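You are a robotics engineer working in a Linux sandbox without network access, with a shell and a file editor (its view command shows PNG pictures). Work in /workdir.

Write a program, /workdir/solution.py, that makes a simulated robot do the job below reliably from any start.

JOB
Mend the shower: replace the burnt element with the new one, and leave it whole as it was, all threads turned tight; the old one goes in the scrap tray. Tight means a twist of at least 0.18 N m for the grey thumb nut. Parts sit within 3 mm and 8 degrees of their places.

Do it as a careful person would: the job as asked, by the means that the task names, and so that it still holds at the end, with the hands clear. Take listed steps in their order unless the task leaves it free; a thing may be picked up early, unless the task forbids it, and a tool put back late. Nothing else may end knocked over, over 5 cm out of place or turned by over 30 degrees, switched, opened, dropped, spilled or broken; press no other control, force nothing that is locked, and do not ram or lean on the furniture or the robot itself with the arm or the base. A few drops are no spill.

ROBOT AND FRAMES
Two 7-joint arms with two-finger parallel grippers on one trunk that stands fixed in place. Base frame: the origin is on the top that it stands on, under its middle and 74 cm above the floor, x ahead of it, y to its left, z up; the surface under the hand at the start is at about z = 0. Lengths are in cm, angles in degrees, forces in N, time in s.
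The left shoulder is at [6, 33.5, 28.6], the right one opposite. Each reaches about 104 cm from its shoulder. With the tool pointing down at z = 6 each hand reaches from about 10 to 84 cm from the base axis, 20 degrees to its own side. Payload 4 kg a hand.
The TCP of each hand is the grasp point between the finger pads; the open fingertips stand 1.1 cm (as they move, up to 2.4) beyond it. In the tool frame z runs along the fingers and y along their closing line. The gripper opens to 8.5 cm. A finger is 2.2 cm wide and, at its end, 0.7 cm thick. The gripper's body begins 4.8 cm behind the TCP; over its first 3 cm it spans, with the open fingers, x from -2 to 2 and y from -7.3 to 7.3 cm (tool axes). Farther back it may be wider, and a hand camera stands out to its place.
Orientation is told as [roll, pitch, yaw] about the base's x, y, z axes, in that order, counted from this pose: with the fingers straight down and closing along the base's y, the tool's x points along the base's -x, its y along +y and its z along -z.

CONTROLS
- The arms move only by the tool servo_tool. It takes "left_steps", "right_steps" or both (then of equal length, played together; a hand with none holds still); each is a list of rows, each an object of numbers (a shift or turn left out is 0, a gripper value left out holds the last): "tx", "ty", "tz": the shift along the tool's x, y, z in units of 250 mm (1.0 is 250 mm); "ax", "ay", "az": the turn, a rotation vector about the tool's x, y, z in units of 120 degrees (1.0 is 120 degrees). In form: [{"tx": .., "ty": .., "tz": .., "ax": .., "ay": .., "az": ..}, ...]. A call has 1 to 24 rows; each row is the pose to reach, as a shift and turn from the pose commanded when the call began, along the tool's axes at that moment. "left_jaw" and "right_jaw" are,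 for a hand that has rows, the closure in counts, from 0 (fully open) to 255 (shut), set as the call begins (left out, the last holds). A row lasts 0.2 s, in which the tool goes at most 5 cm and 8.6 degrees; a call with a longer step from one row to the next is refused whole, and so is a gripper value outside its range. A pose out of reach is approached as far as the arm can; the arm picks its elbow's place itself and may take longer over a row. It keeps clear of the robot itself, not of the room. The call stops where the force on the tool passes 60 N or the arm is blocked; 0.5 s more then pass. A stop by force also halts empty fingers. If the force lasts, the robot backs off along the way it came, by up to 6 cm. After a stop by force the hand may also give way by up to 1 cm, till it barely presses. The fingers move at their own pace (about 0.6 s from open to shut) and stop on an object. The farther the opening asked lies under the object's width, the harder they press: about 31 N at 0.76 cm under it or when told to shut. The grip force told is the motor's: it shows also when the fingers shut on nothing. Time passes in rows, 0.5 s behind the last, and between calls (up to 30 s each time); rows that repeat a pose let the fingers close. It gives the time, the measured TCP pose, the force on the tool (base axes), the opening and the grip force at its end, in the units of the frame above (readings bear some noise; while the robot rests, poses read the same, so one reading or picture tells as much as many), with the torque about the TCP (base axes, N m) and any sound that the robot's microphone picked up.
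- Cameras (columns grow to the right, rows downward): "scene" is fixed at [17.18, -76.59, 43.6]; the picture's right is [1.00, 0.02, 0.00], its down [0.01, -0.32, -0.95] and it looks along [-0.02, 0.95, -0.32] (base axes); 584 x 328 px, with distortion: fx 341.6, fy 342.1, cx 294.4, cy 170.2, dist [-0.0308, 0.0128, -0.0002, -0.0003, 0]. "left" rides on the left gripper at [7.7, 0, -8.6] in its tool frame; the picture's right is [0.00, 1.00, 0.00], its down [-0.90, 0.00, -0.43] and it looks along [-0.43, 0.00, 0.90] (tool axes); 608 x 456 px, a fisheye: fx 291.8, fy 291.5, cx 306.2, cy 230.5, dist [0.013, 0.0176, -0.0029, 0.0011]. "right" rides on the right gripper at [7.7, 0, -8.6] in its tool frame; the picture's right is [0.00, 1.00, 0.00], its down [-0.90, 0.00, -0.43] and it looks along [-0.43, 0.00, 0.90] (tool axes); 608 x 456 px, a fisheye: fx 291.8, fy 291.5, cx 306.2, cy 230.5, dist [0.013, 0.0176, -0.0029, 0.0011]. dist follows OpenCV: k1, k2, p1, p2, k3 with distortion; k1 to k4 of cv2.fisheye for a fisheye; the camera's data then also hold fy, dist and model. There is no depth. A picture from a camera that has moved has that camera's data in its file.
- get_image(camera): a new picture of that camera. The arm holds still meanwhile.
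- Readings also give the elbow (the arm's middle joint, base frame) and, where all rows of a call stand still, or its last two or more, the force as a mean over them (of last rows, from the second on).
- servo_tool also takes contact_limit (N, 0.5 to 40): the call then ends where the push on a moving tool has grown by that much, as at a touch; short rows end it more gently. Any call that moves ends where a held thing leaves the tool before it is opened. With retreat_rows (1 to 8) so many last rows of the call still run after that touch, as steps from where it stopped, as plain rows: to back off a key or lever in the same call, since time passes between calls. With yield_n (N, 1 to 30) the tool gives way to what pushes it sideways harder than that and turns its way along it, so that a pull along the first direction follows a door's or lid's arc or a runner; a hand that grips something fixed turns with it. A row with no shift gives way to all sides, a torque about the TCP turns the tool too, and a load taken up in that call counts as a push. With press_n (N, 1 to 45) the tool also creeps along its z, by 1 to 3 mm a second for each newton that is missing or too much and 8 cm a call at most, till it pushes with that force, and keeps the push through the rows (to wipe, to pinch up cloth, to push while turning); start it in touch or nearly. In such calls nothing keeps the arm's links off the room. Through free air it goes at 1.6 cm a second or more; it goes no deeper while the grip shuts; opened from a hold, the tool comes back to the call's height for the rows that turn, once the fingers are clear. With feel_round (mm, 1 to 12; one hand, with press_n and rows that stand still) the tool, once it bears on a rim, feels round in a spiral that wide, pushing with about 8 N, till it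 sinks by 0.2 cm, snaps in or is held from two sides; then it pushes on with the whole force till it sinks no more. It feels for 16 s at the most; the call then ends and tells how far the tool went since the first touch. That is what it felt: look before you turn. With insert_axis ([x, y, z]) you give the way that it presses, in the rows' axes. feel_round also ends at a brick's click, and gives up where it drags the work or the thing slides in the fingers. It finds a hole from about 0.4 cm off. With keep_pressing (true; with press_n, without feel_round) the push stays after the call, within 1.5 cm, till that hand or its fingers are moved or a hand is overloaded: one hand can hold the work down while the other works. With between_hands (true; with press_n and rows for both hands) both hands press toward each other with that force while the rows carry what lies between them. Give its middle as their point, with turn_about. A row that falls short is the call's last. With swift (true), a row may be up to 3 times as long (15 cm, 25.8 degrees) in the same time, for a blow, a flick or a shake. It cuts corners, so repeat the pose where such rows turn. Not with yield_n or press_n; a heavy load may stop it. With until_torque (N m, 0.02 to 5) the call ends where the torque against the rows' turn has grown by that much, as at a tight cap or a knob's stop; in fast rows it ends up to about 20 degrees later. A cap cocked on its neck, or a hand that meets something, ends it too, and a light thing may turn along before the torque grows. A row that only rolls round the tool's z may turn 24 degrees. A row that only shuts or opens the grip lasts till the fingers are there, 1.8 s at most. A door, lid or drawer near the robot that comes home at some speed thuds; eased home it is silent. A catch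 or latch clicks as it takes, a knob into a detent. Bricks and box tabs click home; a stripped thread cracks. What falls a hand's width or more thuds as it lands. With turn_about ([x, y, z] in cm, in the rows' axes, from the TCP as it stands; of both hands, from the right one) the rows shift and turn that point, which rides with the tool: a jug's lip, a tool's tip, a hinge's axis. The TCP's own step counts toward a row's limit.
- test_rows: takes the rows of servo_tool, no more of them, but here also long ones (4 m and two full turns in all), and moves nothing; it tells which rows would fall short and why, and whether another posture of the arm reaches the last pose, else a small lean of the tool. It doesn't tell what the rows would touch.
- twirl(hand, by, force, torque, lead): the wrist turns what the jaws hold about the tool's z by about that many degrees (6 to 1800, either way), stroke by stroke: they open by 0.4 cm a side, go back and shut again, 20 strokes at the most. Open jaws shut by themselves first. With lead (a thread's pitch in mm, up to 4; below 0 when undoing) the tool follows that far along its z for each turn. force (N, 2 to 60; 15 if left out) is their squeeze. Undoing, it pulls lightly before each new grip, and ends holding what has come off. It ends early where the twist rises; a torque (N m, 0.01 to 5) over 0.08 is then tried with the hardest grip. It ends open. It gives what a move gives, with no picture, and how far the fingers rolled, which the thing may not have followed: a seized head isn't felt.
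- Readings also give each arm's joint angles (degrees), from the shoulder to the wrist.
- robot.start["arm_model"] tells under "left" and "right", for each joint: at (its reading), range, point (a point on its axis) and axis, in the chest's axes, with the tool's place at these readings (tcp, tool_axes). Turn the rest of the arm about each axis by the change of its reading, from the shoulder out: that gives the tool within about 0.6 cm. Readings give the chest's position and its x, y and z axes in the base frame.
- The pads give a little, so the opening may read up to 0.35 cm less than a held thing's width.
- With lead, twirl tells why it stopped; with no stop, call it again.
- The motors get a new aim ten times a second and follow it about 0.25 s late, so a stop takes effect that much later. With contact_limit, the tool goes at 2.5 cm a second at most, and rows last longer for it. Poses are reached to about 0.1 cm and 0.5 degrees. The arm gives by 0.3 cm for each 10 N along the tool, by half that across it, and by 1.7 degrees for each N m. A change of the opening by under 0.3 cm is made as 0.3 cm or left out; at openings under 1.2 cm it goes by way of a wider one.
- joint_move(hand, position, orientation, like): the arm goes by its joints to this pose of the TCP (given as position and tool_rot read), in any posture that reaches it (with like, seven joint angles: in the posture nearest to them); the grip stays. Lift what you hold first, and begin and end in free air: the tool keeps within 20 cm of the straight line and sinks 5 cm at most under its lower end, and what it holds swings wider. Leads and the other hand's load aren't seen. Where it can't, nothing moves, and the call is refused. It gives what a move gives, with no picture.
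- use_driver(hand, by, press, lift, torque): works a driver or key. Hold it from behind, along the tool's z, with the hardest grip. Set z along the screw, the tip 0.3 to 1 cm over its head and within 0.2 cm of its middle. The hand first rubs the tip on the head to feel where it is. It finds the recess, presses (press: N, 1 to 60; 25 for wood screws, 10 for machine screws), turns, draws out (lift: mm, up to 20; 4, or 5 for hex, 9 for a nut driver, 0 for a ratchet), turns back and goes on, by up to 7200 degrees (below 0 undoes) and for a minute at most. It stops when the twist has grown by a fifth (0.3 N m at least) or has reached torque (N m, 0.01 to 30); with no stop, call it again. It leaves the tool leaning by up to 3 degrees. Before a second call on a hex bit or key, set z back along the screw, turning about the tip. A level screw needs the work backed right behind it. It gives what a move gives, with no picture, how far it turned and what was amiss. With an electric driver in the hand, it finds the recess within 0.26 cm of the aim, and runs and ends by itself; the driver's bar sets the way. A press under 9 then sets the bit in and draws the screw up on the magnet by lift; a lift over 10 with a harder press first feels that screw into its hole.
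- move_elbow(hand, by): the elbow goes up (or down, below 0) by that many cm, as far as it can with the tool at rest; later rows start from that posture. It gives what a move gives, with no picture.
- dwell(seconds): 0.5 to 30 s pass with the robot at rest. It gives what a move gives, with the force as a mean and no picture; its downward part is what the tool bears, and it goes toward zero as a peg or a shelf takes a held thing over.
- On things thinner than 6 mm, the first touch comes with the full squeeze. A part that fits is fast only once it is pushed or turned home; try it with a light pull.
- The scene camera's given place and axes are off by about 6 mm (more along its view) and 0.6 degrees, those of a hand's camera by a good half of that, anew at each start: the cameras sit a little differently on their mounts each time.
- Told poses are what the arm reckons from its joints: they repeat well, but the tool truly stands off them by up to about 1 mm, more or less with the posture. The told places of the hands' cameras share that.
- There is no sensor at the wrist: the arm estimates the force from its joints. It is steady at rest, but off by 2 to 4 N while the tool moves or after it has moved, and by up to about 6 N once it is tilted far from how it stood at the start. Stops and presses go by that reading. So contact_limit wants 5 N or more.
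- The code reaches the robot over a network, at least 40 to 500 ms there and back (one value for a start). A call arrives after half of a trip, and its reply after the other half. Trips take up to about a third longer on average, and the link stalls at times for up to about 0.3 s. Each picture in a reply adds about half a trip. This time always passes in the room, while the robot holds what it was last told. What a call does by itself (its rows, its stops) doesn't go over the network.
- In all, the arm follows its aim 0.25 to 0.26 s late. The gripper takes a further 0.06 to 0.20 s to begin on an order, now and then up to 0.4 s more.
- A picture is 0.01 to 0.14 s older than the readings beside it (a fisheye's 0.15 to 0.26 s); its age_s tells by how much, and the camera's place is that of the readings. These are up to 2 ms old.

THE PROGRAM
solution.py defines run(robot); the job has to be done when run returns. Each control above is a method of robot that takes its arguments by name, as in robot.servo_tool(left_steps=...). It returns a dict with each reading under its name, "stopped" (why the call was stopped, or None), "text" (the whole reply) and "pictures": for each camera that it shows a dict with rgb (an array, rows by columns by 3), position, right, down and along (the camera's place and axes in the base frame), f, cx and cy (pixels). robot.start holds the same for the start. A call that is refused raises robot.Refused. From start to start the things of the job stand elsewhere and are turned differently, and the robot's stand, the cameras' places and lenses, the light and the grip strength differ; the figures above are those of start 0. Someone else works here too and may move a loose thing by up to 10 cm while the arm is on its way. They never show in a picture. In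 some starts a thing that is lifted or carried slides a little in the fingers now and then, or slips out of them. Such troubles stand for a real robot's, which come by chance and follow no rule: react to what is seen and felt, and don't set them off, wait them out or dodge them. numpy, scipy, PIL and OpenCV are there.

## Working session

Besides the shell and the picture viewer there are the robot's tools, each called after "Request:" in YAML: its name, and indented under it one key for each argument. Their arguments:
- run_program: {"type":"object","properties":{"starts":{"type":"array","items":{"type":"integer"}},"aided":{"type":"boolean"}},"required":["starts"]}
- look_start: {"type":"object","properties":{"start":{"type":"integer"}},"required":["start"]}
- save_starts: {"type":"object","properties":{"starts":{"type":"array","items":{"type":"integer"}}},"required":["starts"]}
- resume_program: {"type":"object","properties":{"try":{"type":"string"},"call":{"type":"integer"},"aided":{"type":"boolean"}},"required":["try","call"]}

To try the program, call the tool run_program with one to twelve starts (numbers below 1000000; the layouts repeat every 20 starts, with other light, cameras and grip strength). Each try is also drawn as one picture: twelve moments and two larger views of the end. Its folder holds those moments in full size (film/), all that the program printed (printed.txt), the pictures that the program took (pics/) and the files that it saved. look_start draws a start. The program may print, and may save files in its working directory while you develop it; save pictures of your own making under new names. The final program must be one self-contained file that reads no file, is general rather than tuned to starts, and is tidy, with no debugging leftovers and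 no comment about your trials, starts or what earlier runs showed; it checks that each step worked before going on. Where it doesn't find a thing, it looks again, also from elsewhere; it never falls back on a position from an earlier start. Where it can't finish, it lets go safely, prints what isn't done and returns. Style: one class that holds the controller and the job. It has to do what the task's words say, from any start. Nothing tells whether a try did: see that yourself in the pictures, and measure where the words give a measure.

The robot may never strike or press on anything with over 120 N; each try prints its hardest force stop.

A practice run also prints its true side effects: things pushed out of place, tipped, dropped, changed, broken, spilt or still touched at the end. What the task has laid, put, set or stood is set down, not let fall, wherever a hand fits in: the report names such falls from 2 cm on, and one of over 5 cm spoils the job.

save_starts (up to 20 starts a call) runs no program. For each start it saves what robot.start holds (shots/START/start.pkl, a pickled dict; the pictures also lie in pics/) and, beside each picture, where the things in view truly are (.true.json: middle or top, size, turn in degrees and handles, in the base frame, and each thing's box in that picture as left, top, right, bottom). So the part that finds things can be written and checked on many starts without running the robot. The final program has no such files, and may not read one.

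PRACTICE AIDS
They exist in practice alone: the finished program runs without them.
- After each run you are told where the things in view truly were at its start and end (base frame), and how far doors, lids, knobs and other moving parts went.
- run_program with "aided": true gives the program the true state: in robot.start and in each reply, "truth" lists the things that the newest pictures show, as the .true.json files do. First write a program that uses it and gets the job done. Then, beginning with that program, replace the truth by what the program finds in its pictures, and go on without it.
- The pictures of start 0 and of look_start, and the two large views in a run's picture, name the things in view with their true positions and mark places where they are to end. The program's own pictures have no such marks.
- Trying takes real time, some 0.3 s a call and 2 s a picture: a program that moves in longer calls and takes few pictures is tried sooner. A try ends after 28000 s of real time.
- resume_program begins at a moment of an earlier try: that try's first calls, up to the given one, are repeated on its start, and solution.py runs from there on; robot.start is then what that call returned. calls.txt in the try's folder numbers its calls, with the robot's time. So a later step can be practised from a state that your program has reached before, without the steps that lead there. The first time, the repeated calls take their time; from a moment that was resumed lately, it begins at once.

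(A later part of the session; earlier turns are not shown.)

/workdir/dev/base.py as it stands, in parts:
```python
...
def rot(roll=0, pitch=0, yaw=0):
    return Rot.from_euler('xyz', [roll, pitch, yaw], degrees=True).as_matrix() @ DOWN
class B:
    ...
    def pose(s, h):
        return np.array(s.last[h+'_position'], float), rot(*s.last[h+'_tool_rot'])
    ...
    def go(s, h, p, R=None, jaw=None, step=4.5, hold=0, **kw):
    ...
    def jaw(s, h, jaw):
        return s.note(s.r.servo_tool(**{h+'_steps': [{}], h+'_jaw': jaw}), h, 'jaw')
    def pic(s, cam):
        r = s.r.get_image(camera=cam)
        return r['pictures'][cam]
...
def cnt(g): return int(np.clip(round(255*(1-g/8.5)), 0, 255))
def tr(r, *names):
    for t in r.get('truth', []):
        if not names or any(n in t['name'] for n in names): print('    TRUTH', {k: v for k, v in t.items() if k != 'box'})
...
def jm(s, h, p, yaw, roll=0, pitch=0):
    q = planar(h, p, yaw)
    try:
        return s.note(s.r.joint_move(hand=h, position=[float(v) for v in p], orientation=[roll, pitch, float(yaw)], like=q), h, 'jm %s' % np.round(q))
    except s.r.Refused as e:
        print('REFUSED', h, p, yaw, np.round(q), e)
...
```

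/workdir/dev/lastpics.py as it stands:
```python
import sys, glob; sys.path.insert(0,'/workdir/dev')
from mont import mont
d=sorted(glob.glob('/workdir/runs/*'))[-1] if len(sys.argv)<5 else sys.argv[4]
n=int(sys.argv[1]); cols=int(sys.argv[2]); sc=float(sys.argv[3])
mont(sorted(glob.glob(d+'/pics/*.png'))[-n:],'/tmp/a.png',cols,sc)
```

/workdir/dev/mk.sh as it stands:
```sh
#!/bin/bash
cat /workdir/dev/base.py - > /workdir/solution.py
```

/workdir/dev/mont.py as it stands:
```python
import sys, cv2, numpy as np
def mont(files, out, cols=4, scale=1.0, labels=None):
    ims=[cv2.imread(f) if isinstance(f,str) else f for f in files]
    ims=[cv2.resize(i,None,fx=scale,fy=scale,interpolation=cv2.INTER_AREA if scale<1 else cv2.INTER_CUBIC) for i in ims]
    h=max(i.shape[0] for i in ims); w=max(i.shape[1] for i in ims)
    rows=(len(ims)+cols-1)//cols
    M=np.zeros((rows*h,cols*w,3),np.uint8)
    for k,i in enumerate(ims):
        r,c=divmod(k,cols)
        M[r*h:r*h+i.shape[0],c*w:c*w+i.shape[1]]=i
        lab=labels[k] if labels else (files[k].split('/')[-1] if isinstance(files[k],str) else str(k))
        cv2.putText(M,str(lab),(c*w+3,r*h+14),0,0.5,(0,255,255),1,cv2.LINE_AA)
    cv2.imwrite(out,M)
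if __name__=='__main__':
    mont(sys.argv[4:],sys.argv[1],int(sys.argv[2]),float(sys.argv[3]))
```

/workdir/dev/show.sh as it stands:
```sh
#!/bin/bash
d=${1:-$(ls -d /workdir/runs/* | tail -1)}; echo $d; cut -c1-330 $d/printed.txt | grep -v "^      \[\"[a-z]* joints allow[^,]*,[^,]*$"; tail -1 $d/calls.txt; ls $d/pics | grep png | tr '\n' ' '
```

```bash
cd /workdir; dev/show.sh | grep -v "leaflet\|scrap" ; python3 dev/lastpics.py 8 3 1.05
```

```text
/workdir/runs/009_start0
jm [-69.  -1.   0.  90.   0.  91.  69.] left t 454.6 [16.97, 61.99, 40.0] [0.0, 0.2, -179.9] F [-0.3, -2.1, 0.8] T [0.33, -0.28, 0.06] gap 8.52 0.0 J [-84.7, -0.2, -14.9, 89.7, -0.2, 90.5, 69.7] stop None
jaw right t 456.3 [21.49, 10.05, 23.98] [-0.2, -0.3, -0.3] F [-0.2, 1.8, -1.4] T [-0.25, 0.17, 0.2] gap 5.52 0.1 J [30.9, 42.6, -72.6, 87.7, 41.2, 80.3, 73.4] stop None
jm [ 77.  47.   0.  48.   0.  85. 103.] right t 460.7 [19.82, 27.33, 23.94] [-0.3, -0.1, -0.1] F [0.2, -0.9, -2.8] T [0.4, 0.01, 0.22] gap 5.52 0.1 J [76.5, 46.9, -1.4, 47.6, 1.2, 85.7, 102.3] stop None
go right t 462.4 [19.86, 27.37, 22.64] [0.2, -0.1, -5.1] F [1.1, 0.7, -1.4] T [0.04, 0.3, 0.1] gap 5.52 0.1 J [76.7, 46.7, -0.7, 50.3, 0.5, 82.7, 97.7] stop None
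      ['right hand out of reach, approached as far as the arm can: row 1 (row 1: the arm would meet the other arm; short by 0.6 cm and 2.0 degrees)', "right joints allow a turn about the tool's z of: [0.0, -90.0]"]
go right t 464.2 [19.84, 27.35, 22.65] [0.2, 0.0, -5.1] F [0.8, 0.4, -1.2] T [0.06, 0.23, 0.08] gap 5.52 0.1 J [76.7, 46.7, -0.7, 50.4, 0.5, 82.7, 97.7] stop None
      ['right hand out of reach, approached as far as the arm can: row 1 (row 1: the arm would meet the other arm; short by 0.9 cm and 8.0 degrees)', "right joints allow a turn about the tool's z of: [0.0, -90.0]"]
go right t 465.9 [19.85, 27.35, 22.65] [0.2, 0.0, -5.1] F [0.8, 0.4, -1.2] T [0.06, 0.24, 0.08] gap 5.52 0.0 J [76.7, 46.7, -0.7, 50.4, 0.5, 82.7, 97.7] stop None
      ['right hand out of reach, approached as far as the arm can: row 1 (row 1: the arm would meet the other arm; short by 3.5 cm and 3.0 degrees)', "right joints allow a turn about the tool's z of: [0.0, -90.0]"]
go right t 467.7 [19.84, 27.35, 22.65] [0.2, 0.0, -5.1] F [0.7, 0.3, -1.2] T [0.06, 0.22, 0.08] gap 5.52 0.2 J [76.7, 46.7, -0.7, 50.4, 0.5, 82.7, 97.7] stop None
      ['right hand out of reach, approached as far as the arm can: row 1 (row 1: the arm would meet the other arm; short by 1.0 cm and 0.0 degrees)', "right joints allow a turn about the tool's z of: [0.0, -90.0]"]
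jaw right t 469.5 [19.85, 27.35, 22.65] [0.2, 0.0, -5.1] F [0.9, 0.4, -1.2] T [0.06, 0.24, 0.07] gap 0.0 24.9 J [76.7, 46.7, -0.7, 50.4, 0.5, 82.7, 97.7] stop None
    TRUTH {'name': 'new element', 'centre': [19.8, 27.4, 2.2], 'size': [3.8, 3.8, 4.4], 'yaw': 166.0, 'tilt': 0, 'foot_top_z': [0.0, 4.4]}
go right t 472.0 [19.72, 27.52, 24.05] [0.2, 0.0, -5.1] F [-0.1, -1.3, -2.3] T [0.21, 0.08, 0.21] gap 0.0 25.2 J [76.8, 46.7, -0.8, 47.8, 0.6, 85.3, 97.5] stop None
jm [ 70.  23.   0.  89.   0.  67. 110.] right t 474.9 [21.5, 10.01, 24.07] [0.3, -0.2, -0.2] F [0.3, 0.5, -2.4] T [-0.01, 0.24, 0.09] gap 0.0 24.7 J [68.5, 23.3, -2.3, 89.6, 1.1, 66.8, 108.8] stop None
    TRUTH {'name': 'new element', 'centre': [19.8, 27.4, 2.2], 'size': [3.8, 3.8, 4.4], 'yaw': 166.0, 'tilt': 0, 'foot_top_z': [0.0, 4.4]}
jm [-11.  -5.   0. 112.   0.  72. -64.] left t 483.4 [32.04, 37.98, 29.97] [-0.2, 0.0, -105.0] F [-1.3, -1.8, -1.1] T [0.23, -0.24, -0.03] gap 8.52 0.1 J [-13.6, -4.5, -2.4, 112.2, -0.1, 72.4, -63.7] stop None
go left t 485.8 [32.03, 40.06, 30.04] [0.7, -49.8, -105.5] F [-1.4, -1.0, -1.2] T [-0.2, -0.41, 0.51] gap 8.52 0.1 J [-32.9, 24.4, 14.6, 98.7, -26.8, 103.9, -21.4] stop None
154 486.8 s get_image
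165_right.png 167_right.png 169_right.png 171_right.png 174_right.png 177_right.png 181_left.png 182_scene.png 
```

View /tmp/a.png

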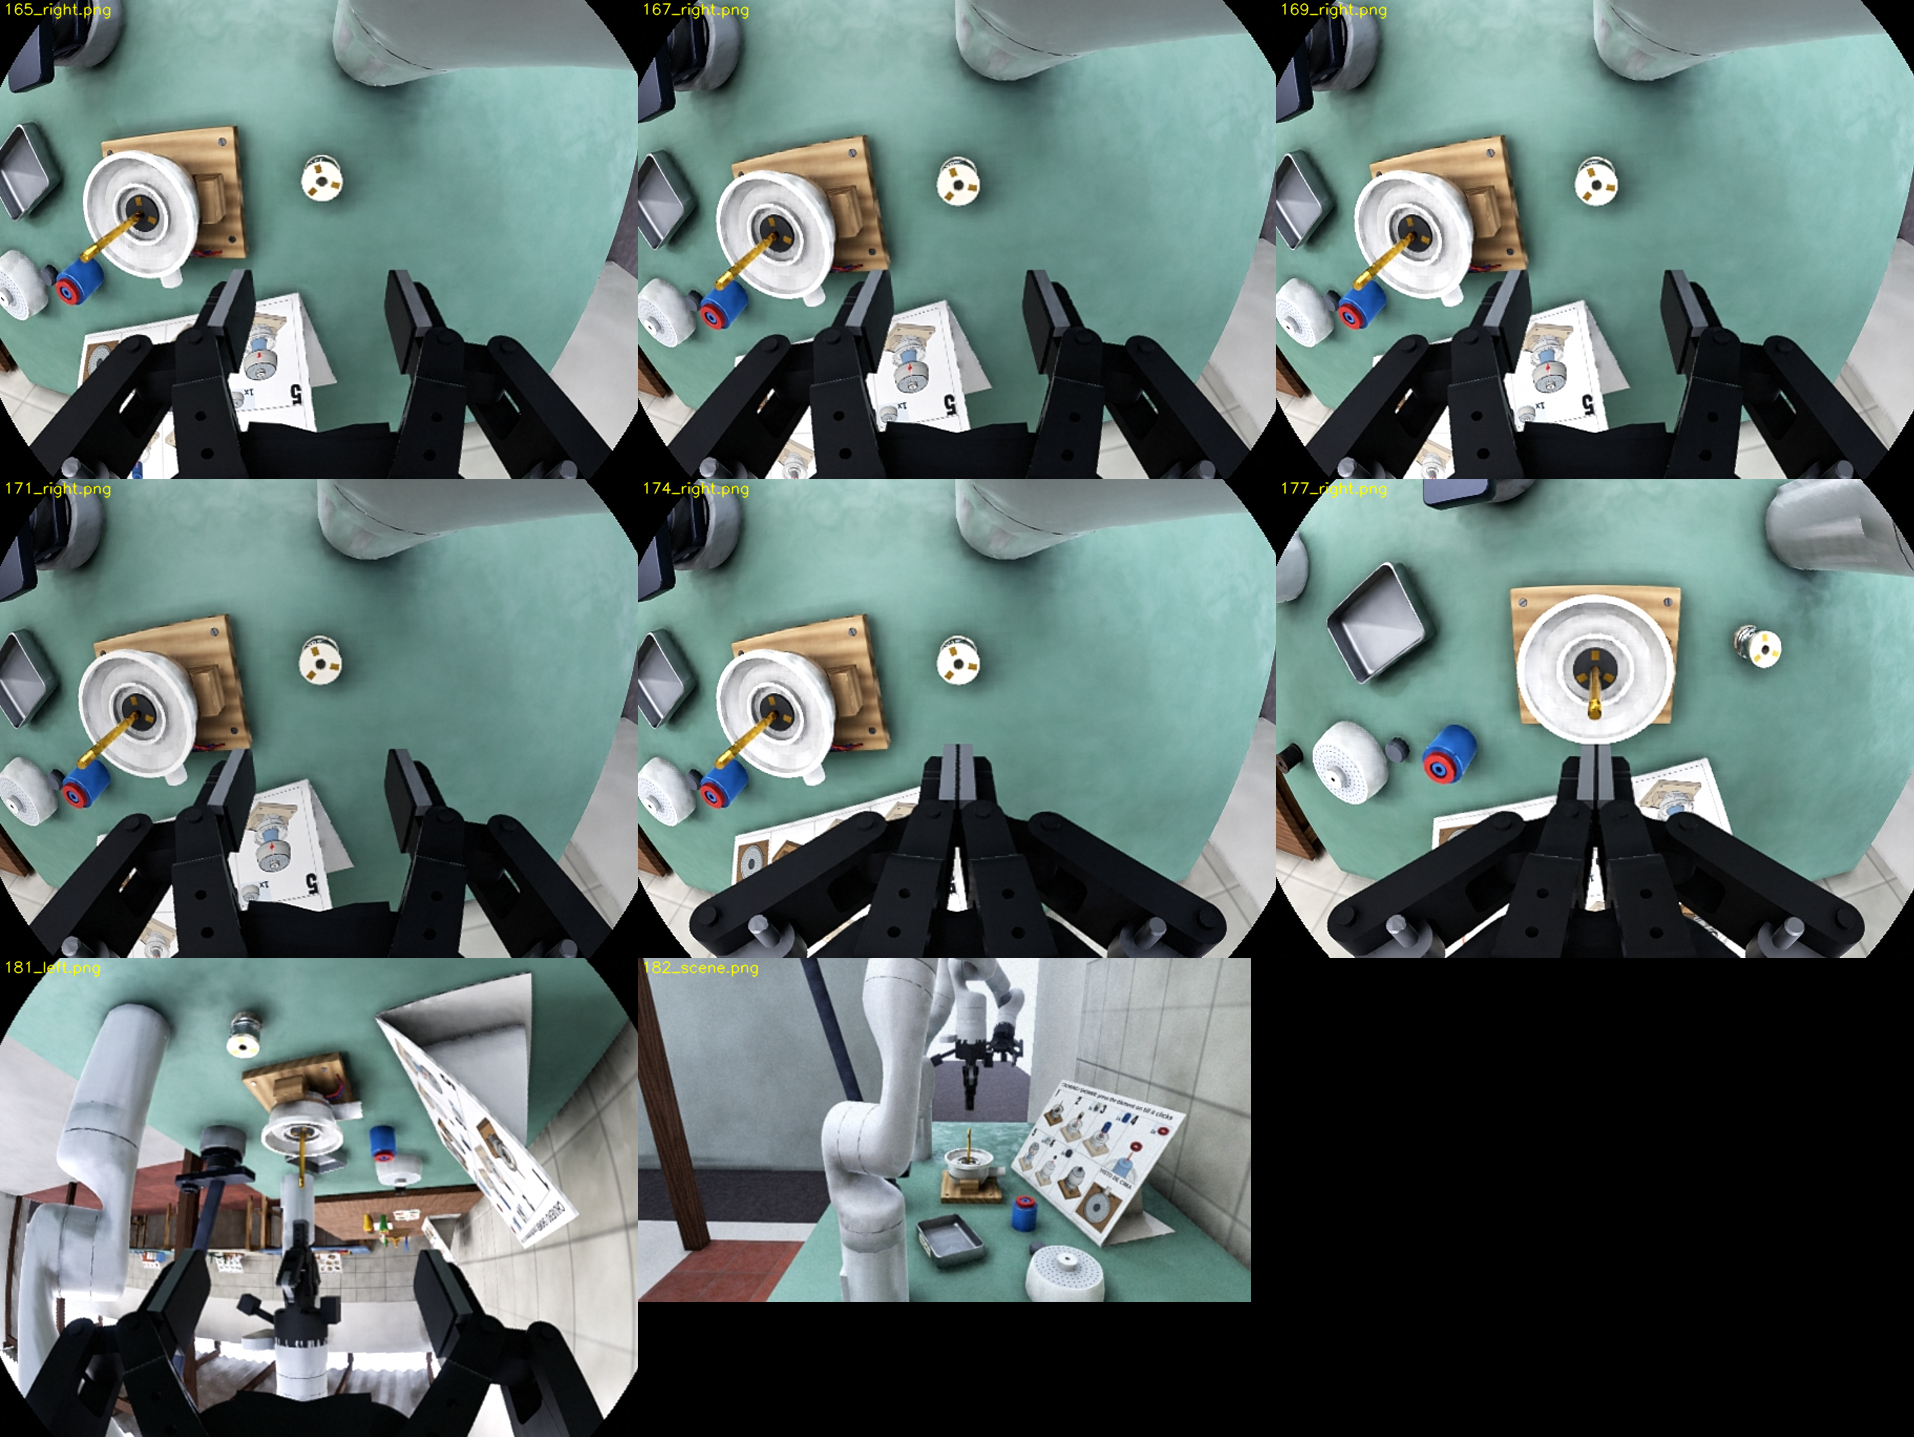

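```bash
cd /workdir; cat >> dev/base.py <<'E'
def row_to(s, h, p, R):
    p0, R0 = s.pose(h)
    d = R0.T @ (np.array(p, float) - p0)/25
    w = Rot.from_matrix(R0.T @ R).as_rotvec(degrees=True)/120
    return dict(zip(('tx','ty','tz','ax','ay','az'), map(float, [*d, *w])))
B.row_to = row_to
def test(s, h, *poses):
    return s.r.test_rows(**{h+'_steps': [s.row_to(h, p, R) for p, R in poses]})
B.test = test
E
dev/mk.sh <<'E'
def run(robot):
    b = B(robot); h='right'
    if 'right_position' not in robot.start: b.last = robot.dwell(seconds=0.5)
    b.jm('left', [17,62,40], 180)
    b.jaw(h,cnt(5.5))
    b.jm(h, [21,18,26], 130)
    r=b.test(h, ([21,18,26],rot(0,0,130)), ([12.2,24.1,4.8],rot(0,0,130))); print(r)
    for ang in (-90,-60,-30,0):
        for rad in (15,14,13,12,11,10):
            u=np.array([np.cos(np.radians(ang)),np.sin(np.radians(ang))])
            q=[*(np.array([6,33])+rad*u)]; q2=[*(np.array([6,33])+19*u)]
            R=rot(0,0,max(ang+180,110))
            r=b.test(h, (q2+[26],R),(q+[26],R),(q+[15],R),(q+[4.8],R)); print(ang,rad,r['text'].replace('\n',' | '))
    b.jm(h, [19.8,27.4,24], 136); b.pic(h)
    for yaw in (136,196,136):
        b.go(h, [19.8,27.4,8.5], rot(0,0,yaw)); b.pic(h)
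    b.go(h, [19.8,27.4,4.8], step=1,hold=2)
    b.jaw(h,255); tr(robot.get_image(camera=h),'new')
    b.go(h, [19.8,27.4,24])
    b.jm(h, [21.5,10,24], 120); tr(robot.get_image(camera=h),'new')
E
```

```text
(no output)
```

Request:
resume_program:
  try: "008_start0"
  call: 134
  aided: true

```text
start 0: the program ran to its end; ended at 501 s after 42 calls; force stops 0; side effects: yd element is still touched; picture: runs/010_start0/film.png
truly, at the start (base frame, cm): shower rose middle [21.5, 10.0, 12.4], turned -90.0 degrees; new element middle [19.8, 27.4, 2.2], turned 166.0 degrees; grey thumb nut middle [21.5, 10.0, 16.5], turned -90.0 degrees; scrap top [16.6, -15.6, 0.4], turned -66.0 degrees; leaflet middle [50.2, 6.9, 13.3], turned -74.0 degrees
truly, at the end (base frame, cm): blue heating chamber middle [33.1, -8.0, 3.1], turned -90.0 degrees; red sealing ring middle [33.1, -8.0, 5.9], turned -90.0 degrees; shower rose middle [36.1, -27.9, 3.2], turned -90.0 degrees; new element middle [21.5, 10.0, 21.5], turned 150.0 degrees; grey thumb nut middle [34.0, -18.0, 1.0], turned 87.0 degrees; scrap top [16.6, -15.6, 0.4], turned -66.0 degrees; leaflet middle [50.2, 6.9, 13.3], turned -74.0 degrees; scrap tray middle [16.6, -15.6, 1.5], turned -66.0 degrees
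pose from here; it does with the tool turned by [11.0, 11.0, 0.0] degrees about the base axes)
0 10 right hand would fall short: row 1, 3, 4 (row 1: joint 4 at its end (1 is at the shoulder); short by 0.7 cm and 2.0 degrees; no clear posture reaches the last pose from here; it does with the tool turned by [11.0, 11.0, 0.0] degrees about the base axes)
jm [  77.   47.    0.   48.    0.   85. -121.] right t 480.5 [19.84, 27.33, 23.94] [0.1, -0.1, 136.0] F [0.8, 2.5, -3.3] T [-0.33, 0.18, 0.25] gap 5.52 0.1 J [76.3, 46.7, -1.5, 48.0, 1.0, 85.4, -121.5] stop None
go right t 482.9 [19.83, 27.45, 8.64] [-0.1, -0.1, 135.9] F [1.4, 1.0, -1.5] T [-0.02, 0.12, 0.16] gap 5.52 0.1 J [76.6, 53.5, -0.9, 63.0, 0.8, 63.4, -121.5] stop None
      ["right joints allow a turn about the tool's z of: [80.0, -180.0]"]
go right t 486.0 [19.83, 27.37, 8.43] [0.0, 0.2, -163.9] F [1.3, 1.7, -1.9] T [-0.28, 0.2, 0.11] gap 5.52 0.1 J [70.8, 54.6, -14.1, 62.9, 13.0, 63.8, -68.8] stop None
      ["right joints allow a turn about the tool's z of: [140.0, -120.0]"]
go right t 489.4 [19.73, 27.41, 8.59] [0.0, 0.1, 135.7] F [0.3, 1.5, -0.7] T [-0.25, 0.18, 0.18] gap 5.52 0.0 J [77.4, 53.6, 0.7, 63.0, -0.5, 63.5, -121.1] stop None
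      ["right joints allow a turn about the tool's z of: [80.0, -180.0]"]
go right t 492.3 [19.81, 27.4, 4.66] [0.1, 0.1, 135.8] F [0.4, -0.2, -1.2] T [0.02, 0.19, 0.18] gap 5.52 0.0 J [77.4, 56.4, 0.8, 64.6, -0.7, 59.1, -120.8] stop None
      ["right joints allow a turn about the tool's z of: [80.0, -180.0]"]
jaw right t 494.2 [19.81, 27.4, 4.67] [0.0, 0.1, 135.8] F [-0.1, 0.2, -1.0] T [0.0, 0.05, 0.14] gap 3.8 31.0 J [77.4, 56.4, 0.8, 64.6, -0.7, 59.1, -120.8] stop None
      ["right joints allow a turn about the tool's z of: [80.0, -180.0]"]
    TRUTH {'name': 'new element', 'centre': [19.8, 27.4, 2.2], 'size': [3.8, 3.8, 4.4], 'yaw': 166.0, 'tilt': 0, 'foot_top_z': [0.0, 4.4]}
go right t 497.6 [19.87, 27.5, 24.04] [0.0, 0.1, 135.8] F [1.1, 1.0, -1.9] T [-0.2, 0.11, 0.02] gap 3.8 30.8 J [77.6, 47.0, 1.7, 47.3, -1.2, 85.9, -120.6] stop None
      ["right joints allow a turn about the tool's z of: [60.0, -320.0]"]
jm [  70.   23.    0.   89.    0.   67. -130.] right t 500.5 [21.54, 9.97, 23.95] [-0.1, 0.0, 119.8] F [-0.5, 1.7, -2.2] T [-0.29, 0.16, 0.28] gap 3.8 30.3 J [70.9, 23.4, 1.3, 89.6, -0.4, 66.9, -129.7] stop None
    TRUTH {'name': 'new element', 'centre': [21.6, 10.0, 21.5], 'size': [3.8, 3.8, 4.4], 'yaw': 150.0, 'tilt': 0, 'foot_top_z': [19.3, 23.7]}
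```

```bash
cd /workdir; dev/show.sh | grep -v "leaflet\|scrap" ; python3 dev/lastpics.py 6 3 1.05
```

```text
/workdir/runs/010_start0
jm [-69.  -1.   0.  90.   0.  91.  69.] left t 454.6 [16.97, 61.99, 40.0] [0.0, 0.2, -179.9] F [-0.3, -2.1, 0.8] T [0.33, -0.28, 0.06] gap 8.52 0.0 J [-84.7, -0.2, -14.9, 89.7, -0.2, 90.5, 69.7] stop None
jaw right t 456.3 [21.49, 10.05, 23.98] [-0.2, -0.3, -0.3] F [-0.2, 1.8, -1.4] T [-0.25, 0.17, 0.2] gap 5.52 0.1 J [30.9, 42.6, -72.6, 87.7, 41.2, 80.3, 73.4] stop None
jm [  74.   32.    0.   71.    0.   77. -124.] right t 467.4 [21.01, 17.93, 26.01] [0.1, 0.0, 130.1] F [1.4, 0.0, -2.2] T [0.05, 0.17, 0.31] gap 5.52 0.1 J [72.8, 32.4, -1.0, 70.8, 0.5, 76.9, -123.7] stop None
{'stopped': None, 'text': 'every row is in reach', 'every row is in reach': '', 'truth': [{'name': 'blue heating chamber', 'centre': [33.1, -8.0, 3.1], 'size': [5.4, 5.3, 6.2], 'yaw': -90.0, 'tilt': 0, 'foot_top_z': [0.0, 6.2]}, {'name': 'red sealing ring', 'centre': [33.1, -8.0, 5.9], 'size': [4.0, 4.0, 1.0], 'yaw': -90.0, 'til
-90 15 every row is in reach
-90 14 every row is in reach
-90 13 every row is in reach
-90 12 every row is in reach
-90 11 every row is in reach
-90 10 right hand would fall short: row 3, 4 (row 3: the arm would meet the other arm; short by 8.7 cm and 0.0 degrees; no clear posture reaches the last pose from here; it does with the tool turned by [5.0, -14.0, 0.0] degrees about the base axes)
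-60 15 every row is in reach
-60 14 every row is in reach
-60 13 every row is in reach
-60 12 every row is in reach
-60 11 right hand would fall short: row 3, 4 (row 3: the arm would meet the other arm; short by 8.6 cm and 0.0 degrees; another posture of the arm reaches the last pose)
-60 10 right hand would fall short: row 3, 4 (row 3: the arm would meet the other arm; short by 10.1 cm and 0.0 degrees; no clear posture reaches the last pose from here; it does with the tool turned by [4.0, 14.0, 0.0] degrees about the base axes)
-30 15 every row is in reach
-30 14 every row is in reach
-30 13 every row is in reach
-30 12 right hand would fall short: row 3 (row 3: the arm would meet the other arm; short by 6.9 cm and 0.0 degrees; another posture of the arm reaches the last pose)
-30 11 right hand would fall short: row 3, 4 (row 3: the arm would meet the other arm; short by 9.6 cm and 0.0 degrees; another posture of the arm reaches the last pose)
-30 10 right hand would fall short: row 3, 4 (row 3: the arm would meet the other arm; short by 10.5 cm and 0.0 degrees; no clear posture reaches the last pose from here; it does with the tool turned by [-4.0, 14.0, 0.0] degrees about the base axes)
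0 15 right hand would fall short: row 1 (row 1: joint 4 at its end (1 is at the shoulder); short by 0.7 cm and 2.0 degrees; another posture of the arm reaches the last pose)
0 14 right hand would fall short: row 1 (row 1: joint 4 at its end (1 is at the shoulder); short by 0.7 cm and 2.0 degrees; another posture of the arm reaches the last pose)
0 13 right hand would fall short: row 1 (row 1: joint 4 at its end (1 is at the shoulder); short by 0.7 cm and 2.0 degrees; another posture of the arm reaches the last pose)
0 12 right hand would fall short: row 1, 3, 4 (row 1: joint 4 at its end (1 is at the shoulder); short by 0.7 cm and 2.0 degrees; another posture of the arm reaches the last pose)
0 11 right hand would fall short: row 1, 3, 4 (row 1: joint 4 at its end (1 is at the shoulder); short by 0.7 cm and 2.0 degrees; no clear posture reaches the last pose from here; it does with the tool turned by [11.0, 11.0, 0.0] degrees about the base axes)
0 10 right hand would fall short: row 1, 3, 4 (row 1: joint 4 at its end (1 is at the shoulder); short by 0.7 cm and 2.0 degrees; no clear posture reaches the last pose from here; it does with the tool turned by [11.0, 11.0, 0.0] degrees about the base axes)
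jm [  77.   47.    0.   48.    0.   85. -121.] right t 480.5 [19.84, 27.33, 23.94] [0.1, -0.1, 136.0] F [0.8, 2.5, -3.3] T [-0.33, 0.18, 0.25] gap 5.52 0.1 J [76.3, 46.7, -1.5, 48.0, 1.0, 85.4, -121.5] stop None
go right t 482.9 [19.83, 27.45, 8.64] [-0.1, -0.1, 135.9] F [1.4, 1.0, -1.5] T [-0.02, 0.12, 0.16] gap 5.52 0.1 J [76.6, 53.5, -0.9, 63.0, 0.8, 63.4, -121.5] stop None
go right t 486.0 [19.83, 27.37, 8.43] [0.0, 0.2, -163.9] F [1.3, 1.7, -1.9] T [-0.28, 0.2, 0.11] gap 5.52 0.1 J [70.8, 54.6, -14.1, 62.9, 13.0, 63.8, -68.8] stop None
go right t 489.4 [19.73, 27.41, 8.59] [0.0, 0.1, 135.7] F [0.3, 1.5, -0.7] T [-0.25, 0.18, 0.18] gap 5.52 0.0 J [77.4, 53.6, 0.7, 63.0, -0.5, 63.5, -121.1] stop None
go right t 492.3 [19.81, 27.4, 4.66] [0.1, 0.1, 135.8] F [0.4, -0.2, -1.2] T [0.02, 0.19, 0.18] gap 5.52 0.0 J [77.4, 56.4, 0.8, 64.6, -0.7, 59.1, -120.8] stop None
jaw right t 494.2 [19.81, 27.4, 4.67] [0.0, 0.1, 135.8] F [-0.1, 0.2, -1.0] T [0.0, 0.05, 0.14] gap 3.8 31.0 J [77.4, 56.4, 0.8, 64.6, -0.7, 59.1, -120.8] stop None
    TRUTH {'name': 'new element', 'centre': [19.8, 27.4, 2.2], 'size': [3.8, 3.8, 4.4], 'yaw': 166.0, 'tilt': 0, 'foot_top_z': [0.0, 4.4]}
go right t 497.6 [19.87, 27.5, 24.04] [0.0, 0.1, 135.8] F [1.1, 1.0, -1.9] T [-0.2, 0.11, 0.02] gap 3.8 30.8 J [77.6, 47.0, 1.7, 47.3, -1.2, 85.9, -120.6] stop None
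jm [  70.   23.    0.   89.    0.   67. -130.] right t 500.5 [21.54, 9.97, 23.95] [-0.1, 0.0, 119.8] F [-0.5, 1.7, -2.2] T [-0.29, 0.16, 0.28] gap 3.8 30.3 J [70.9, 23.4, 1.3, 89.6, -0.4, 66.9, -129.7] stop None
    TRUTH {'name': 'new element', 'centre': [21.6, 10.0, 21.5], 'size': [3.8, 3.8, 4.4], 'yaw': 150.0, 'tilt': 0, 'foot_top_z': [19.3, 23.7]}
176 500.9 s get_image
192_right.png 194_right.png 196_right.png 198_right.png 202_right.png 205_right.png 
```

View /tmp/a.png

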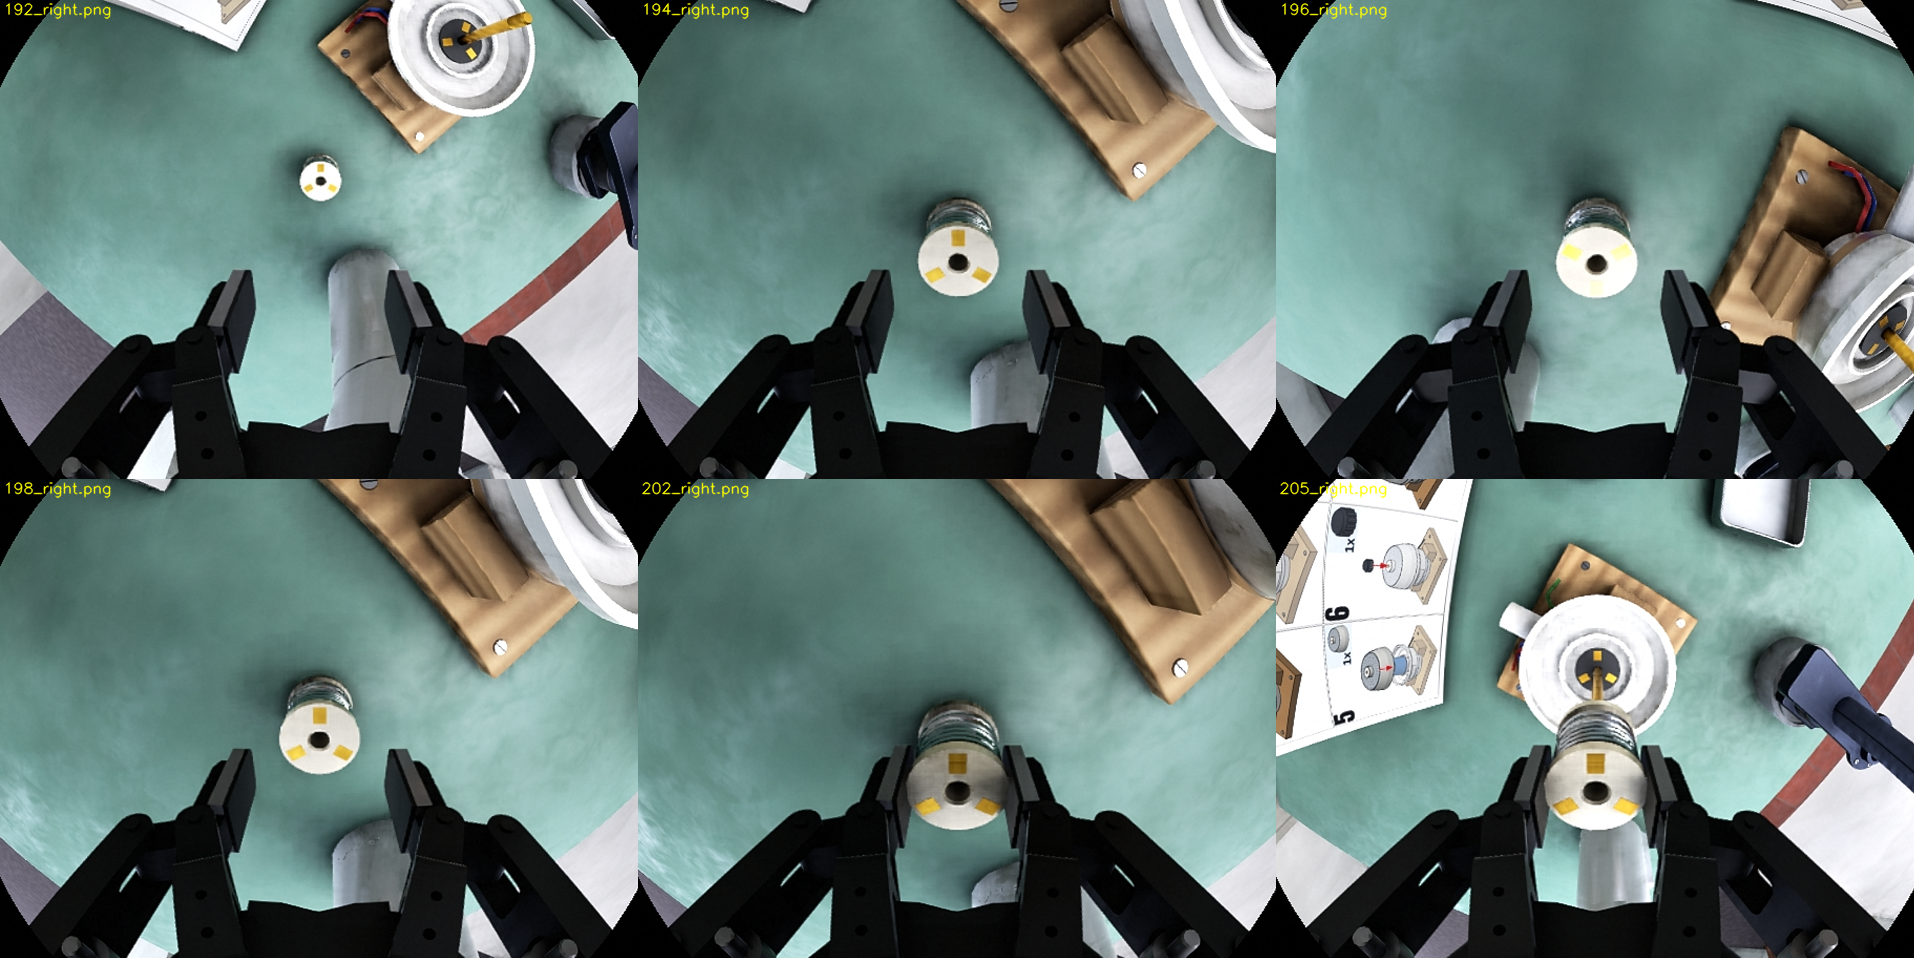

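```bash
cd /workdir; cat >> dev/base.py <<'E'
def brief(s, r, h, tag, name):
    t=[t for t in r.get('truth',[]) if name in t['name']]
    print(tag, r[h+'_position'], r[h+'_tool_rot'], 'F', r[h+'_ft_force'], 'stop' if r['stopped'] else '', r.get('heard',''), (t[0]['centre'], t[0]['tilt'], t[0]['yaw']) if t else None)
B.brief = brief
def quiet(s):
    def note(r, h, tag=''):
        s.last = r if h+'_position' in r else s.last
        return r
    s.note = note
B.quiet = quiet
def tol(b, h, name, ztouch, yaw, depth, offs=((0,0),(.1,0),(0,.15),(-.2,0),(0,-.25),(.3,0),(0,.4))):
    for o in offs:
        p=np.array([21.5+o[0],10+o[1],ztouch+0.8])
        b.go(h,p,rot(0,0,yaw),hold=2); r=b.go(h,p,rot(0,0,yaw),hold=2); b.brief(r,h,'   above %s'%(o,),name)
        r=b.go(h,b.pose(h)[0]-[0,0,0.8+depth],step=0.25,contact_limit=6); b.brief(r,h,'   down',name)
        b.go(h,[*b.pose(h)[0][:2],ztouch+0.8])
E
dev/mk.sh <<'E'
def run(robot):
    b = B(robot); h='right'; b.quiet()
    if 'right_position' not in robot.start: b.last = robot.dwell(seconds=0.5)
    tol(b,h,'new',21.3,120,2)
    p=np.array([21.5,10,22.1]); b.go(h,p,rot(0,0,120),hold=2); b.go(h,p,rot(0,0,120),hold=2)
    r=b.go(h,[21.5,10,13.2],step=0.5,contact_limit=6); b.brief(r,h,'on','new')
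    for i in range(12):
        r=b.note(robot.servo_tool(right_steps=[dict(tz=0.15/25)]*3),h); b.brief(r,h,'push','new')
        if r[h+'_ft_force'][2]>30: break
    tr(robot.get_image(camera=h),'new')
    b.go(h,b.pose(h)[0]+[0,0,.8]); r=b.jaw(h,cnt(5.5)); b.brief(r,h,'open','new')
    b.go(h,[21.5,10,24]); tr(robot.get_image(camera=h),'new')
    b.jm(h,[33.1,-8,22],-90); b.jaw(h,cnt(7.5)); b.go(h,[33.1,-8,5.2],hold=2); b.go(h,[33.1,-8,5.2],hold=2); r=b.jaw(h,255); b.brief(r,h,'grip','blue')
    b.go(h,[33.1,-8,24]); b.jm(h,[21.5,10,24],-60); tr(robot.get_image(camera=h),'blue')
    tol(b,h,'blue',16.4,-60,2)
E
```

```text
(no output)
```

Request:
resume_program:
  try: "010_start0"
  call: 175
  aided: true

```text
start 0: the program ran to its end; ended at 649 s after 84 calls; force stops 0; side effects: yd chamber is still touched; picture: runs/011_start0/film.png
truly, at the start (base frame, cm): shower rose middle [21.5, 10.0, 12.4], turned -90.0 degrees; new element middle [19.8, 27.4, 2.2], turned 166.0 degrees; grey thumb nut middle [21.5, 10.0, 16.5], turned -90.0 degrees; scrap top [16.6, -15.6, 0.4], turned -66.0 degrees; leaflet middle [50.2, 6.9, 13.3], turned -74.0 degrees
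truly, at the end (base frame, cm): blue heating chamber middle [21.5, 10.4, 15.1], turned -60.0 degrees; red sealing ring middle [21.4, 10.3, 17.9], turned -60.0 degrees; shower rose middle [36.1, -27.9, 3.2], turned -90.0 degrees; new element middle [21.5, 10.0, 10.1], turned 150.0 degrees; grey thumb nut middle [34.0, -18.0, 1.0], turned 87.0 degrees; scrap top [16.6, -15.6, 0.4], turned -66.0 degrees; leaflet middle [50.2, 6.9, 13.3], turned -74.0 degrees; scrap tray middle [16.6, -15.6, 1.5], turned -66.0 degrees
5.44] [-0.1, -0.1, 120.1] F [0.0, -0.5, -2.0]   ([21.5, 10.0, 13.0], 1, 150.0)
push [21.51, 9.97, 15.29] [-0.1, -0.1, 120.1] F [0.1, -1.1, -1.8]   ([21.5, 10.0, 12.8], 1, 150.0)
push [21.53, 9.96, 15.15] [-0.1, -0.1, 120.1] F [0.6, 0.6, -0.8]   ([21.5, 10.0, 12.7], 1, 150.0)
push [21.54, 9.98, 14.97] [-0.1, -0.1, 120.1] F [0.5, -0.1, -1.1]   ([21.5, 10.0, 12.5], 1, 150.0)
    TRUTH {'name': 'new element', 'centre': [21.5, 10.0, 12.5], 'size': [3.8, 3.8, 4.4], 'yaw': 150.0, 'tilt': 1, 'foot_top_z': [10.3, 14.7]}
open [21.53, 9.95, 15.74] [-0.1, -0.1, 120.1] F [-0.2, 1.9, -1.9]   ([21.5, 10.0, 10.1], 0, 150.0)
    TRUTH {'name': 'new element', 'centre': [21.5, 10.0, 10.1], 'size': [3.8, 3.8, 4.4], 'yaw': 150.0, 'tilt': 0, 'foot_top_z': [7.9, 12.3]}
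grip [33.04, -7.98, 5.22] [0.0, 0.1, -89.8] F [-0.1, 0.3, -1.0]   ([33.0, -8.0, 3.1], 0, -90.0)
    TRUTH {'name': 'blue heating chamber', 'centre': [21.5, 10.0, 21.9], 'size': [5.4, 5.3, 6.2], 'yaw': -60.0, 'tilt': 0, 'foot_top_z': [18.8, 25.0]}
   above (0, 0) [21.5, 10.06, 17.2] [0.0, 0.2, -60.1] F [0.8, -1.3, -1.6]   ([21.5, 10.0, 15.1], 0, -60.0)
   down [21.53, 9.98, 14.37] [0.0, 0.2, -60.1] F [1.2, 0.4, -1.4]   ([21.5, 10.0, 12.3], 0, -60.0)
   above (0.1, 0) [21.64, 10.0, 17.22] [0.0, -0.1, -59.6] F [2.0, -0.7, -1.2]   ([21.6, 10.0, 15.1], 0, -60.0)
   down [21.53, 10.01, 15.05] [0.0, -0.1, -59.6] F [-1.2, 1.4, -1.5] stop  ([21.6, 10.0, 12.9], 0, -60.0)
   above (0, 0.15) [21.48, 10.19, 17.15] [0.0, -0.1, -60.1] F [-0.2, 0.9, -2.4]   ([21.5, 10.1, 15.0], 0, -60.0)
   down [21.48, 10.06, 14.41] [0.0, -0.1, -60.2] F [0.5, -1.9, -0.1]   ([21.5, 10.0, 12.3], 0, -60.0)
   above (-0.2, 0) [21.29, 10.04, 17.17] [0.0, -0.1, -59.6] F [2.1, 0.4, -2.7]   ([21.3, 10.0, 15.0], 0, -60.0)
   down [21.43, 10.03, 14.45] [0.1, 0.0, -59.7] F [4.0, 1.9, 0.1]   ([21.5, 10.0, 12.3], 0, -60.0)
   above (0, -0.25) [21.54, 9.65, 17.18] [0.0, -0.1, -60.1] F [1.5, 2.5, -2.2]   ([21.5, 9.6, 15.1], 0, -60.0)
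   down [21.49, 9.92, 16.71] [0.1, 0.1, -60.0] F [2.2, 3.7, -4.4] stop  ([21.5, 9.9, 14.6], 0, -60.0)
   above (0.3, 0) [21.82, 10.04, 17.18] [0.1, 0.0, -60.1] F [0.1, 0.4, -2.2]   ([21.8, 10.0, 15.0], 0, -60.0)
   down [21.64, 10.02, 16.78] [0.1, 0.1, -60.1] F [-1.7, -0.1, -3.6] stop  ([21.6, 10.0, 14.7], 0, -60.0)
   above (0, 0.4) [21.41, 10.38, 17.15] [-0.1, -0.4, -60.1] F [1.1, 0.2, -2.5]   ([21.4, 10.3, 15.0], 0, -60.0)
   down [21.47, 10.31, 16.89] [-0.1, -0.4, -60.1] F [0.7, 0.8, -0.8] stop  ([21.5, 10.2, 14.8], 0, -60.0)
```

```bash
cd /workdir; dev/show.sh | grep -v "leaflet\|scrap"
```

```text
/workdir/runs/011_start0
   above (0, 0) [21.53, 9.97, 22.09] [0.0, 0.1, 119.8] F [1.8, 1.1, -3.9]   ([21.5, 9.9, 19.6], 0, 150.0)
   down [21.57, 9.99, 19.28] [0.1, 0.2, 119.8] F [2.5, 1.7, -0.8]   ([21.6, 10.0, 16.8], 0, 150.0)
   above (0.1, 0) [21.6, 9.99, 22.12] [0.2, -0.2, 119.9] F [1.2, 1.3, -2.5]   ([21.6, 10.0, 19.7], 0, 150.0)
   down [21.62, 10.02, 19.25] [0.2, -0.2, 119.9] F [0.0, 0.5, -1.2]   ([21.6, 10.0, 16.8], 0, 150.0)
   above (0, 0.15) [21.47, 10.14, 22.06] [-0.3, 0.1, 119.8] F [1.4, 0.1, -2.1]   ([21.5, 10.1, 19.6], 0, 150.0)
   down [21.48, 10.14, 21.26] [-0.2, 0.1, 119.8] F [0.9, -0.5, -2.6] stop  ([21.5, 10.1, 18.8], 0, 150.0)
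   above (-0.2, 0) [21.31, 10.0, 22.12] [0.2, -0.2, 119.8] F [0.6, 1.2, -2.5]   ([21.3, 10.0, 19.7], 0, 150.0)
   down [21.29, 10.0, 21.35] [0.1, -0.1, 119.9] F [0.6, 0.0, -3.0] stop  ([21.3, 10.0, 18.9], 0, 150.0)
   above (0, -0.25) [21.54, 9.68, 22.08] [0.0, -0.1, 120.0] F [-0.5, 1.9, -2.6]   ([21.5, 9.7, 19.6], 0, 150.0)
   down [21.54, 9.82, 21.22] [-0.3, -0.4, 120.1] F [2.2, 2.4, -4.3] stop  ([21.5, 9.8, 18.8], 1, 150.0)
   above (0.3, 0) [21.8, 10.02, 22.09] [-0.1, -0.2, 119.6] F [-1.8, 2.1, -3.8]   ([21.8, 10.0, 19.6], 1, 150.0)
   down [21.73, 10.0, 21.32] [0.0, -0.2, 119.6] F [-1.5, 0.4, -2.2] stop  ([21.7, 10.0, 18.9], 1, 150.0)
   above (0, 0.4) [21.52, 10.38, 22.12] [-0.1, -0.2, 120.1] F [-1.4, -0.3, -1.6]   ([21.5, 10.4, 19.7], 1, 150.0)
   down [21.52, 10.4, 21.46] [-0.1, -0.2, 120.1] F [-0.8, 0.5, -2.2] stop  ([21.5, 10.4, 19.0], 1, 150.0)
on [21.49, 9.96, 16.8] [-0.1, -0.1, 120.1] F [0.5, 0.5, -3.3] stop  ([21.5, 10.0, 14.3], 1, 150.0)
push [21.51, 10.0, 16.62] [-0.1, -0.1, 120.1] F [1.5, 1.0, -2.6]   ([21.5, 10.0, 14.2], 1, 150.0)
push [21.49, 9.99, 16.48] [-0.1, -0.1, 120.1] F [1.0, 0.9, -3.0]   ([21.5, 10.0, 14.0], 1, 150.0)
push [21.5, 9.98, 16.35] [-0.1, -0.2, 120.1] F [1.6, 0.8, -3.2]   ([21.5, 10.0, 13.9], 1, 150.0)
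push [21.48, 9.98, 16.19] [-0.1, -0.1, 120.1] F [0.1, 0.5, -1.8]   ([21.5, 10.0, 13.7], 1, 150.0)
push [21.51, 10.0, 16.03] [-0.1, -0.1, 120.1] F [1.1, 1.9, -0.2]   ([21.5, 10.0, 13.6], 1, 150.0)
push [21.53, 10.02, 15.91] [-0.1, -0.1, 120.1] F [0.3, 1.9, -3.2]   ([21.5, 10.0, 13.4], 1, 150.0)
push [21.51, 9.98, 15.73] [-0.1, -0.1, 120.1] F [-0.2, 0.2, -3.8]   ([21.5, 10.0, 13.3], 1, 150.0)
push [21.5, 10.0, 15.6] [-0.1, -0.1, 120.1] F [0.6, 0.7, -2.2]   ([21.5, 10.0, 13.1], 1, 150.0)
push [21.51, 9.98, 15.44] [-0.1, -0.1, 120.1] F [0.0, -0.5, -2.0]   ([21.5, 10.0, 13.0], 1, 150.0)
push [21.51, 9.97, 15.29] [-0.1, -0.1, 120.1] F [0.1, -1.1, -1.8]   ([21.5, 10.0, 12.8], 1, 150.0)
push [21.53, 9.96, 15.15] [-0.1, -0.1, 120.1] F [0.6, 0.6, -0.8]   ([21.5, 10.0, 12.7], 1, 150.0)
push [21.54, 9.98, 14.97] [-0.1, -0.1, 120.1] F [0.5, -0.1, -1.1]   ([21.5, 10.0, 12.5], 1, 150.0)
    TRUTH {'name': 'new element', 'centre': [21.5, 10.0, 12.5], 'size': [3.8, 3.8, 4.4], 'yaw': 150.0, 'tilt': 1, 'foot_top_z': [10.3, 14.7]}
open [21.53, 9.95, 15.74] [-0.1, -0.1, 120.1] F [-0.2, 1.9, -1.9]   ([21.5, 10.0, 10.1], 0, 150.0)
    TRUTH {'name': 'new element', 'centre': [21.5, 10.0, 10.1], 'size': [3.8, 3.8, 4.4], 'yaw': 150.0, 'tilt': 0, 'foot_top_z': [7.9, 12.3]}
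grip [33.04, -7.98, 5.22] [0.0, 0.1, -89.8] F [-0.1, 0.3, -1.0]   ([33.0, -8.0, 3.1], 0, -90.0)
    TRUTH {'name': 'blue heating chamber', 'centre': [21.5, 10.0, 21.9], 'size': [5.4, 5.3, 6.2], 'yaw': -60.0, 'tilt': 0, 'foot_top_z': [18.8, 25.0]}
   above (0, 0) [21.5, 10.06, 17.2] [0.0, 0.2, -60.1] F [0.8, -1.3, -1.6]   ([21.5, 10.0, 15.1], 0, -60.0)
   down [21.53, 9.98, 14.37] [0.0, 0.2, -60.1] F [1.2, 0.4, -1.4]   ([21.5, 10.0, 12.3], 0, -60.0)
   above (0.1, 0) [21.64, 10.0, 17.22] [0.0, -0.1, -59.6] F [2.0, -0.7, -1.2]   ([21.6, 10.0, 15.1], 0, -60.0)
   down [21.53, 10.01, 15.05] [0.0, -0.1, -59.6] F [-1.2, 1.4, -1.5] stop  ([21.6, 10.0, 12.9], 0, -60.0)
   above (0, 0.15) [21.48, 10.19, 17.15] [0.0, -0.1, -60.1] F [-0.2, 0.9, -2.4]   ([21.5, 10.1, 15.0], 0, -60.0)
   down [21.48, 10.06, 14.41] [0.0, -0.1, -60.2] F [0.5, -1.9, -0.1]   ([21.5, 10.0, 12.3], 0, -60.0)
   above (-0.2, 0) [21.29, 10.04, 17.17] [0.0, -0.1, -59.6] F [2.1, 0.4, -2.7]   ([21.3, 10.0, 15.0], 0, -60.0)
   down [21.43, 10.03, 14.45] [0.1, 0.0, -59.7] F [4.0, 1.9, 0.1]   ([21.5, 10.0, 12.3], 0, -60.0)
   above (0, -0.25) [21.54, 9.65, 17.18] [0.0, -0.1, -60.1] F [1.5, 2.5, -2.2]   ([21.5, 9.6, 15.1], 0, -60.0)
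   down [21.49, 9.92, 16.71] [0.1, 0.1, -60.0] F [2.2, 3.7, -4.4] stop  ([21.5, 9.9, 14.6], 0, -60.0)
   above (0.3, 0) [21.82, 10.04, 17.18] [0.1, 0.0, -60.1] F [0.1, 0.4, -2.2]   ([21.8, 10.0, 15.0], 0, -60.0)
   down [21.64, 10.02, 16.78] [0.1, 0.1, -60.1] F [-1.7, -0.1, -3.6] stop  ([21.6, 10.0, 14.7], 0, -60.0)
   above (0, 0.4) [21.41, 10.38, 17.15] [-0.1, -0.4, -60.1] F [1.1, 0.2, -2.5]   ([21.4, 10.3, 15.0], 0, -60.0)
   down [21.47, 10.31, 16.89] [-0.1, -0.4, -60.1] F [0.7, 0.8, -0.8] stop  ([21.5, 10.2, 14.8], 0, -60.0)
259 648.8 s servo_tool
251_right.png 256_right.png 264_right.png 
```

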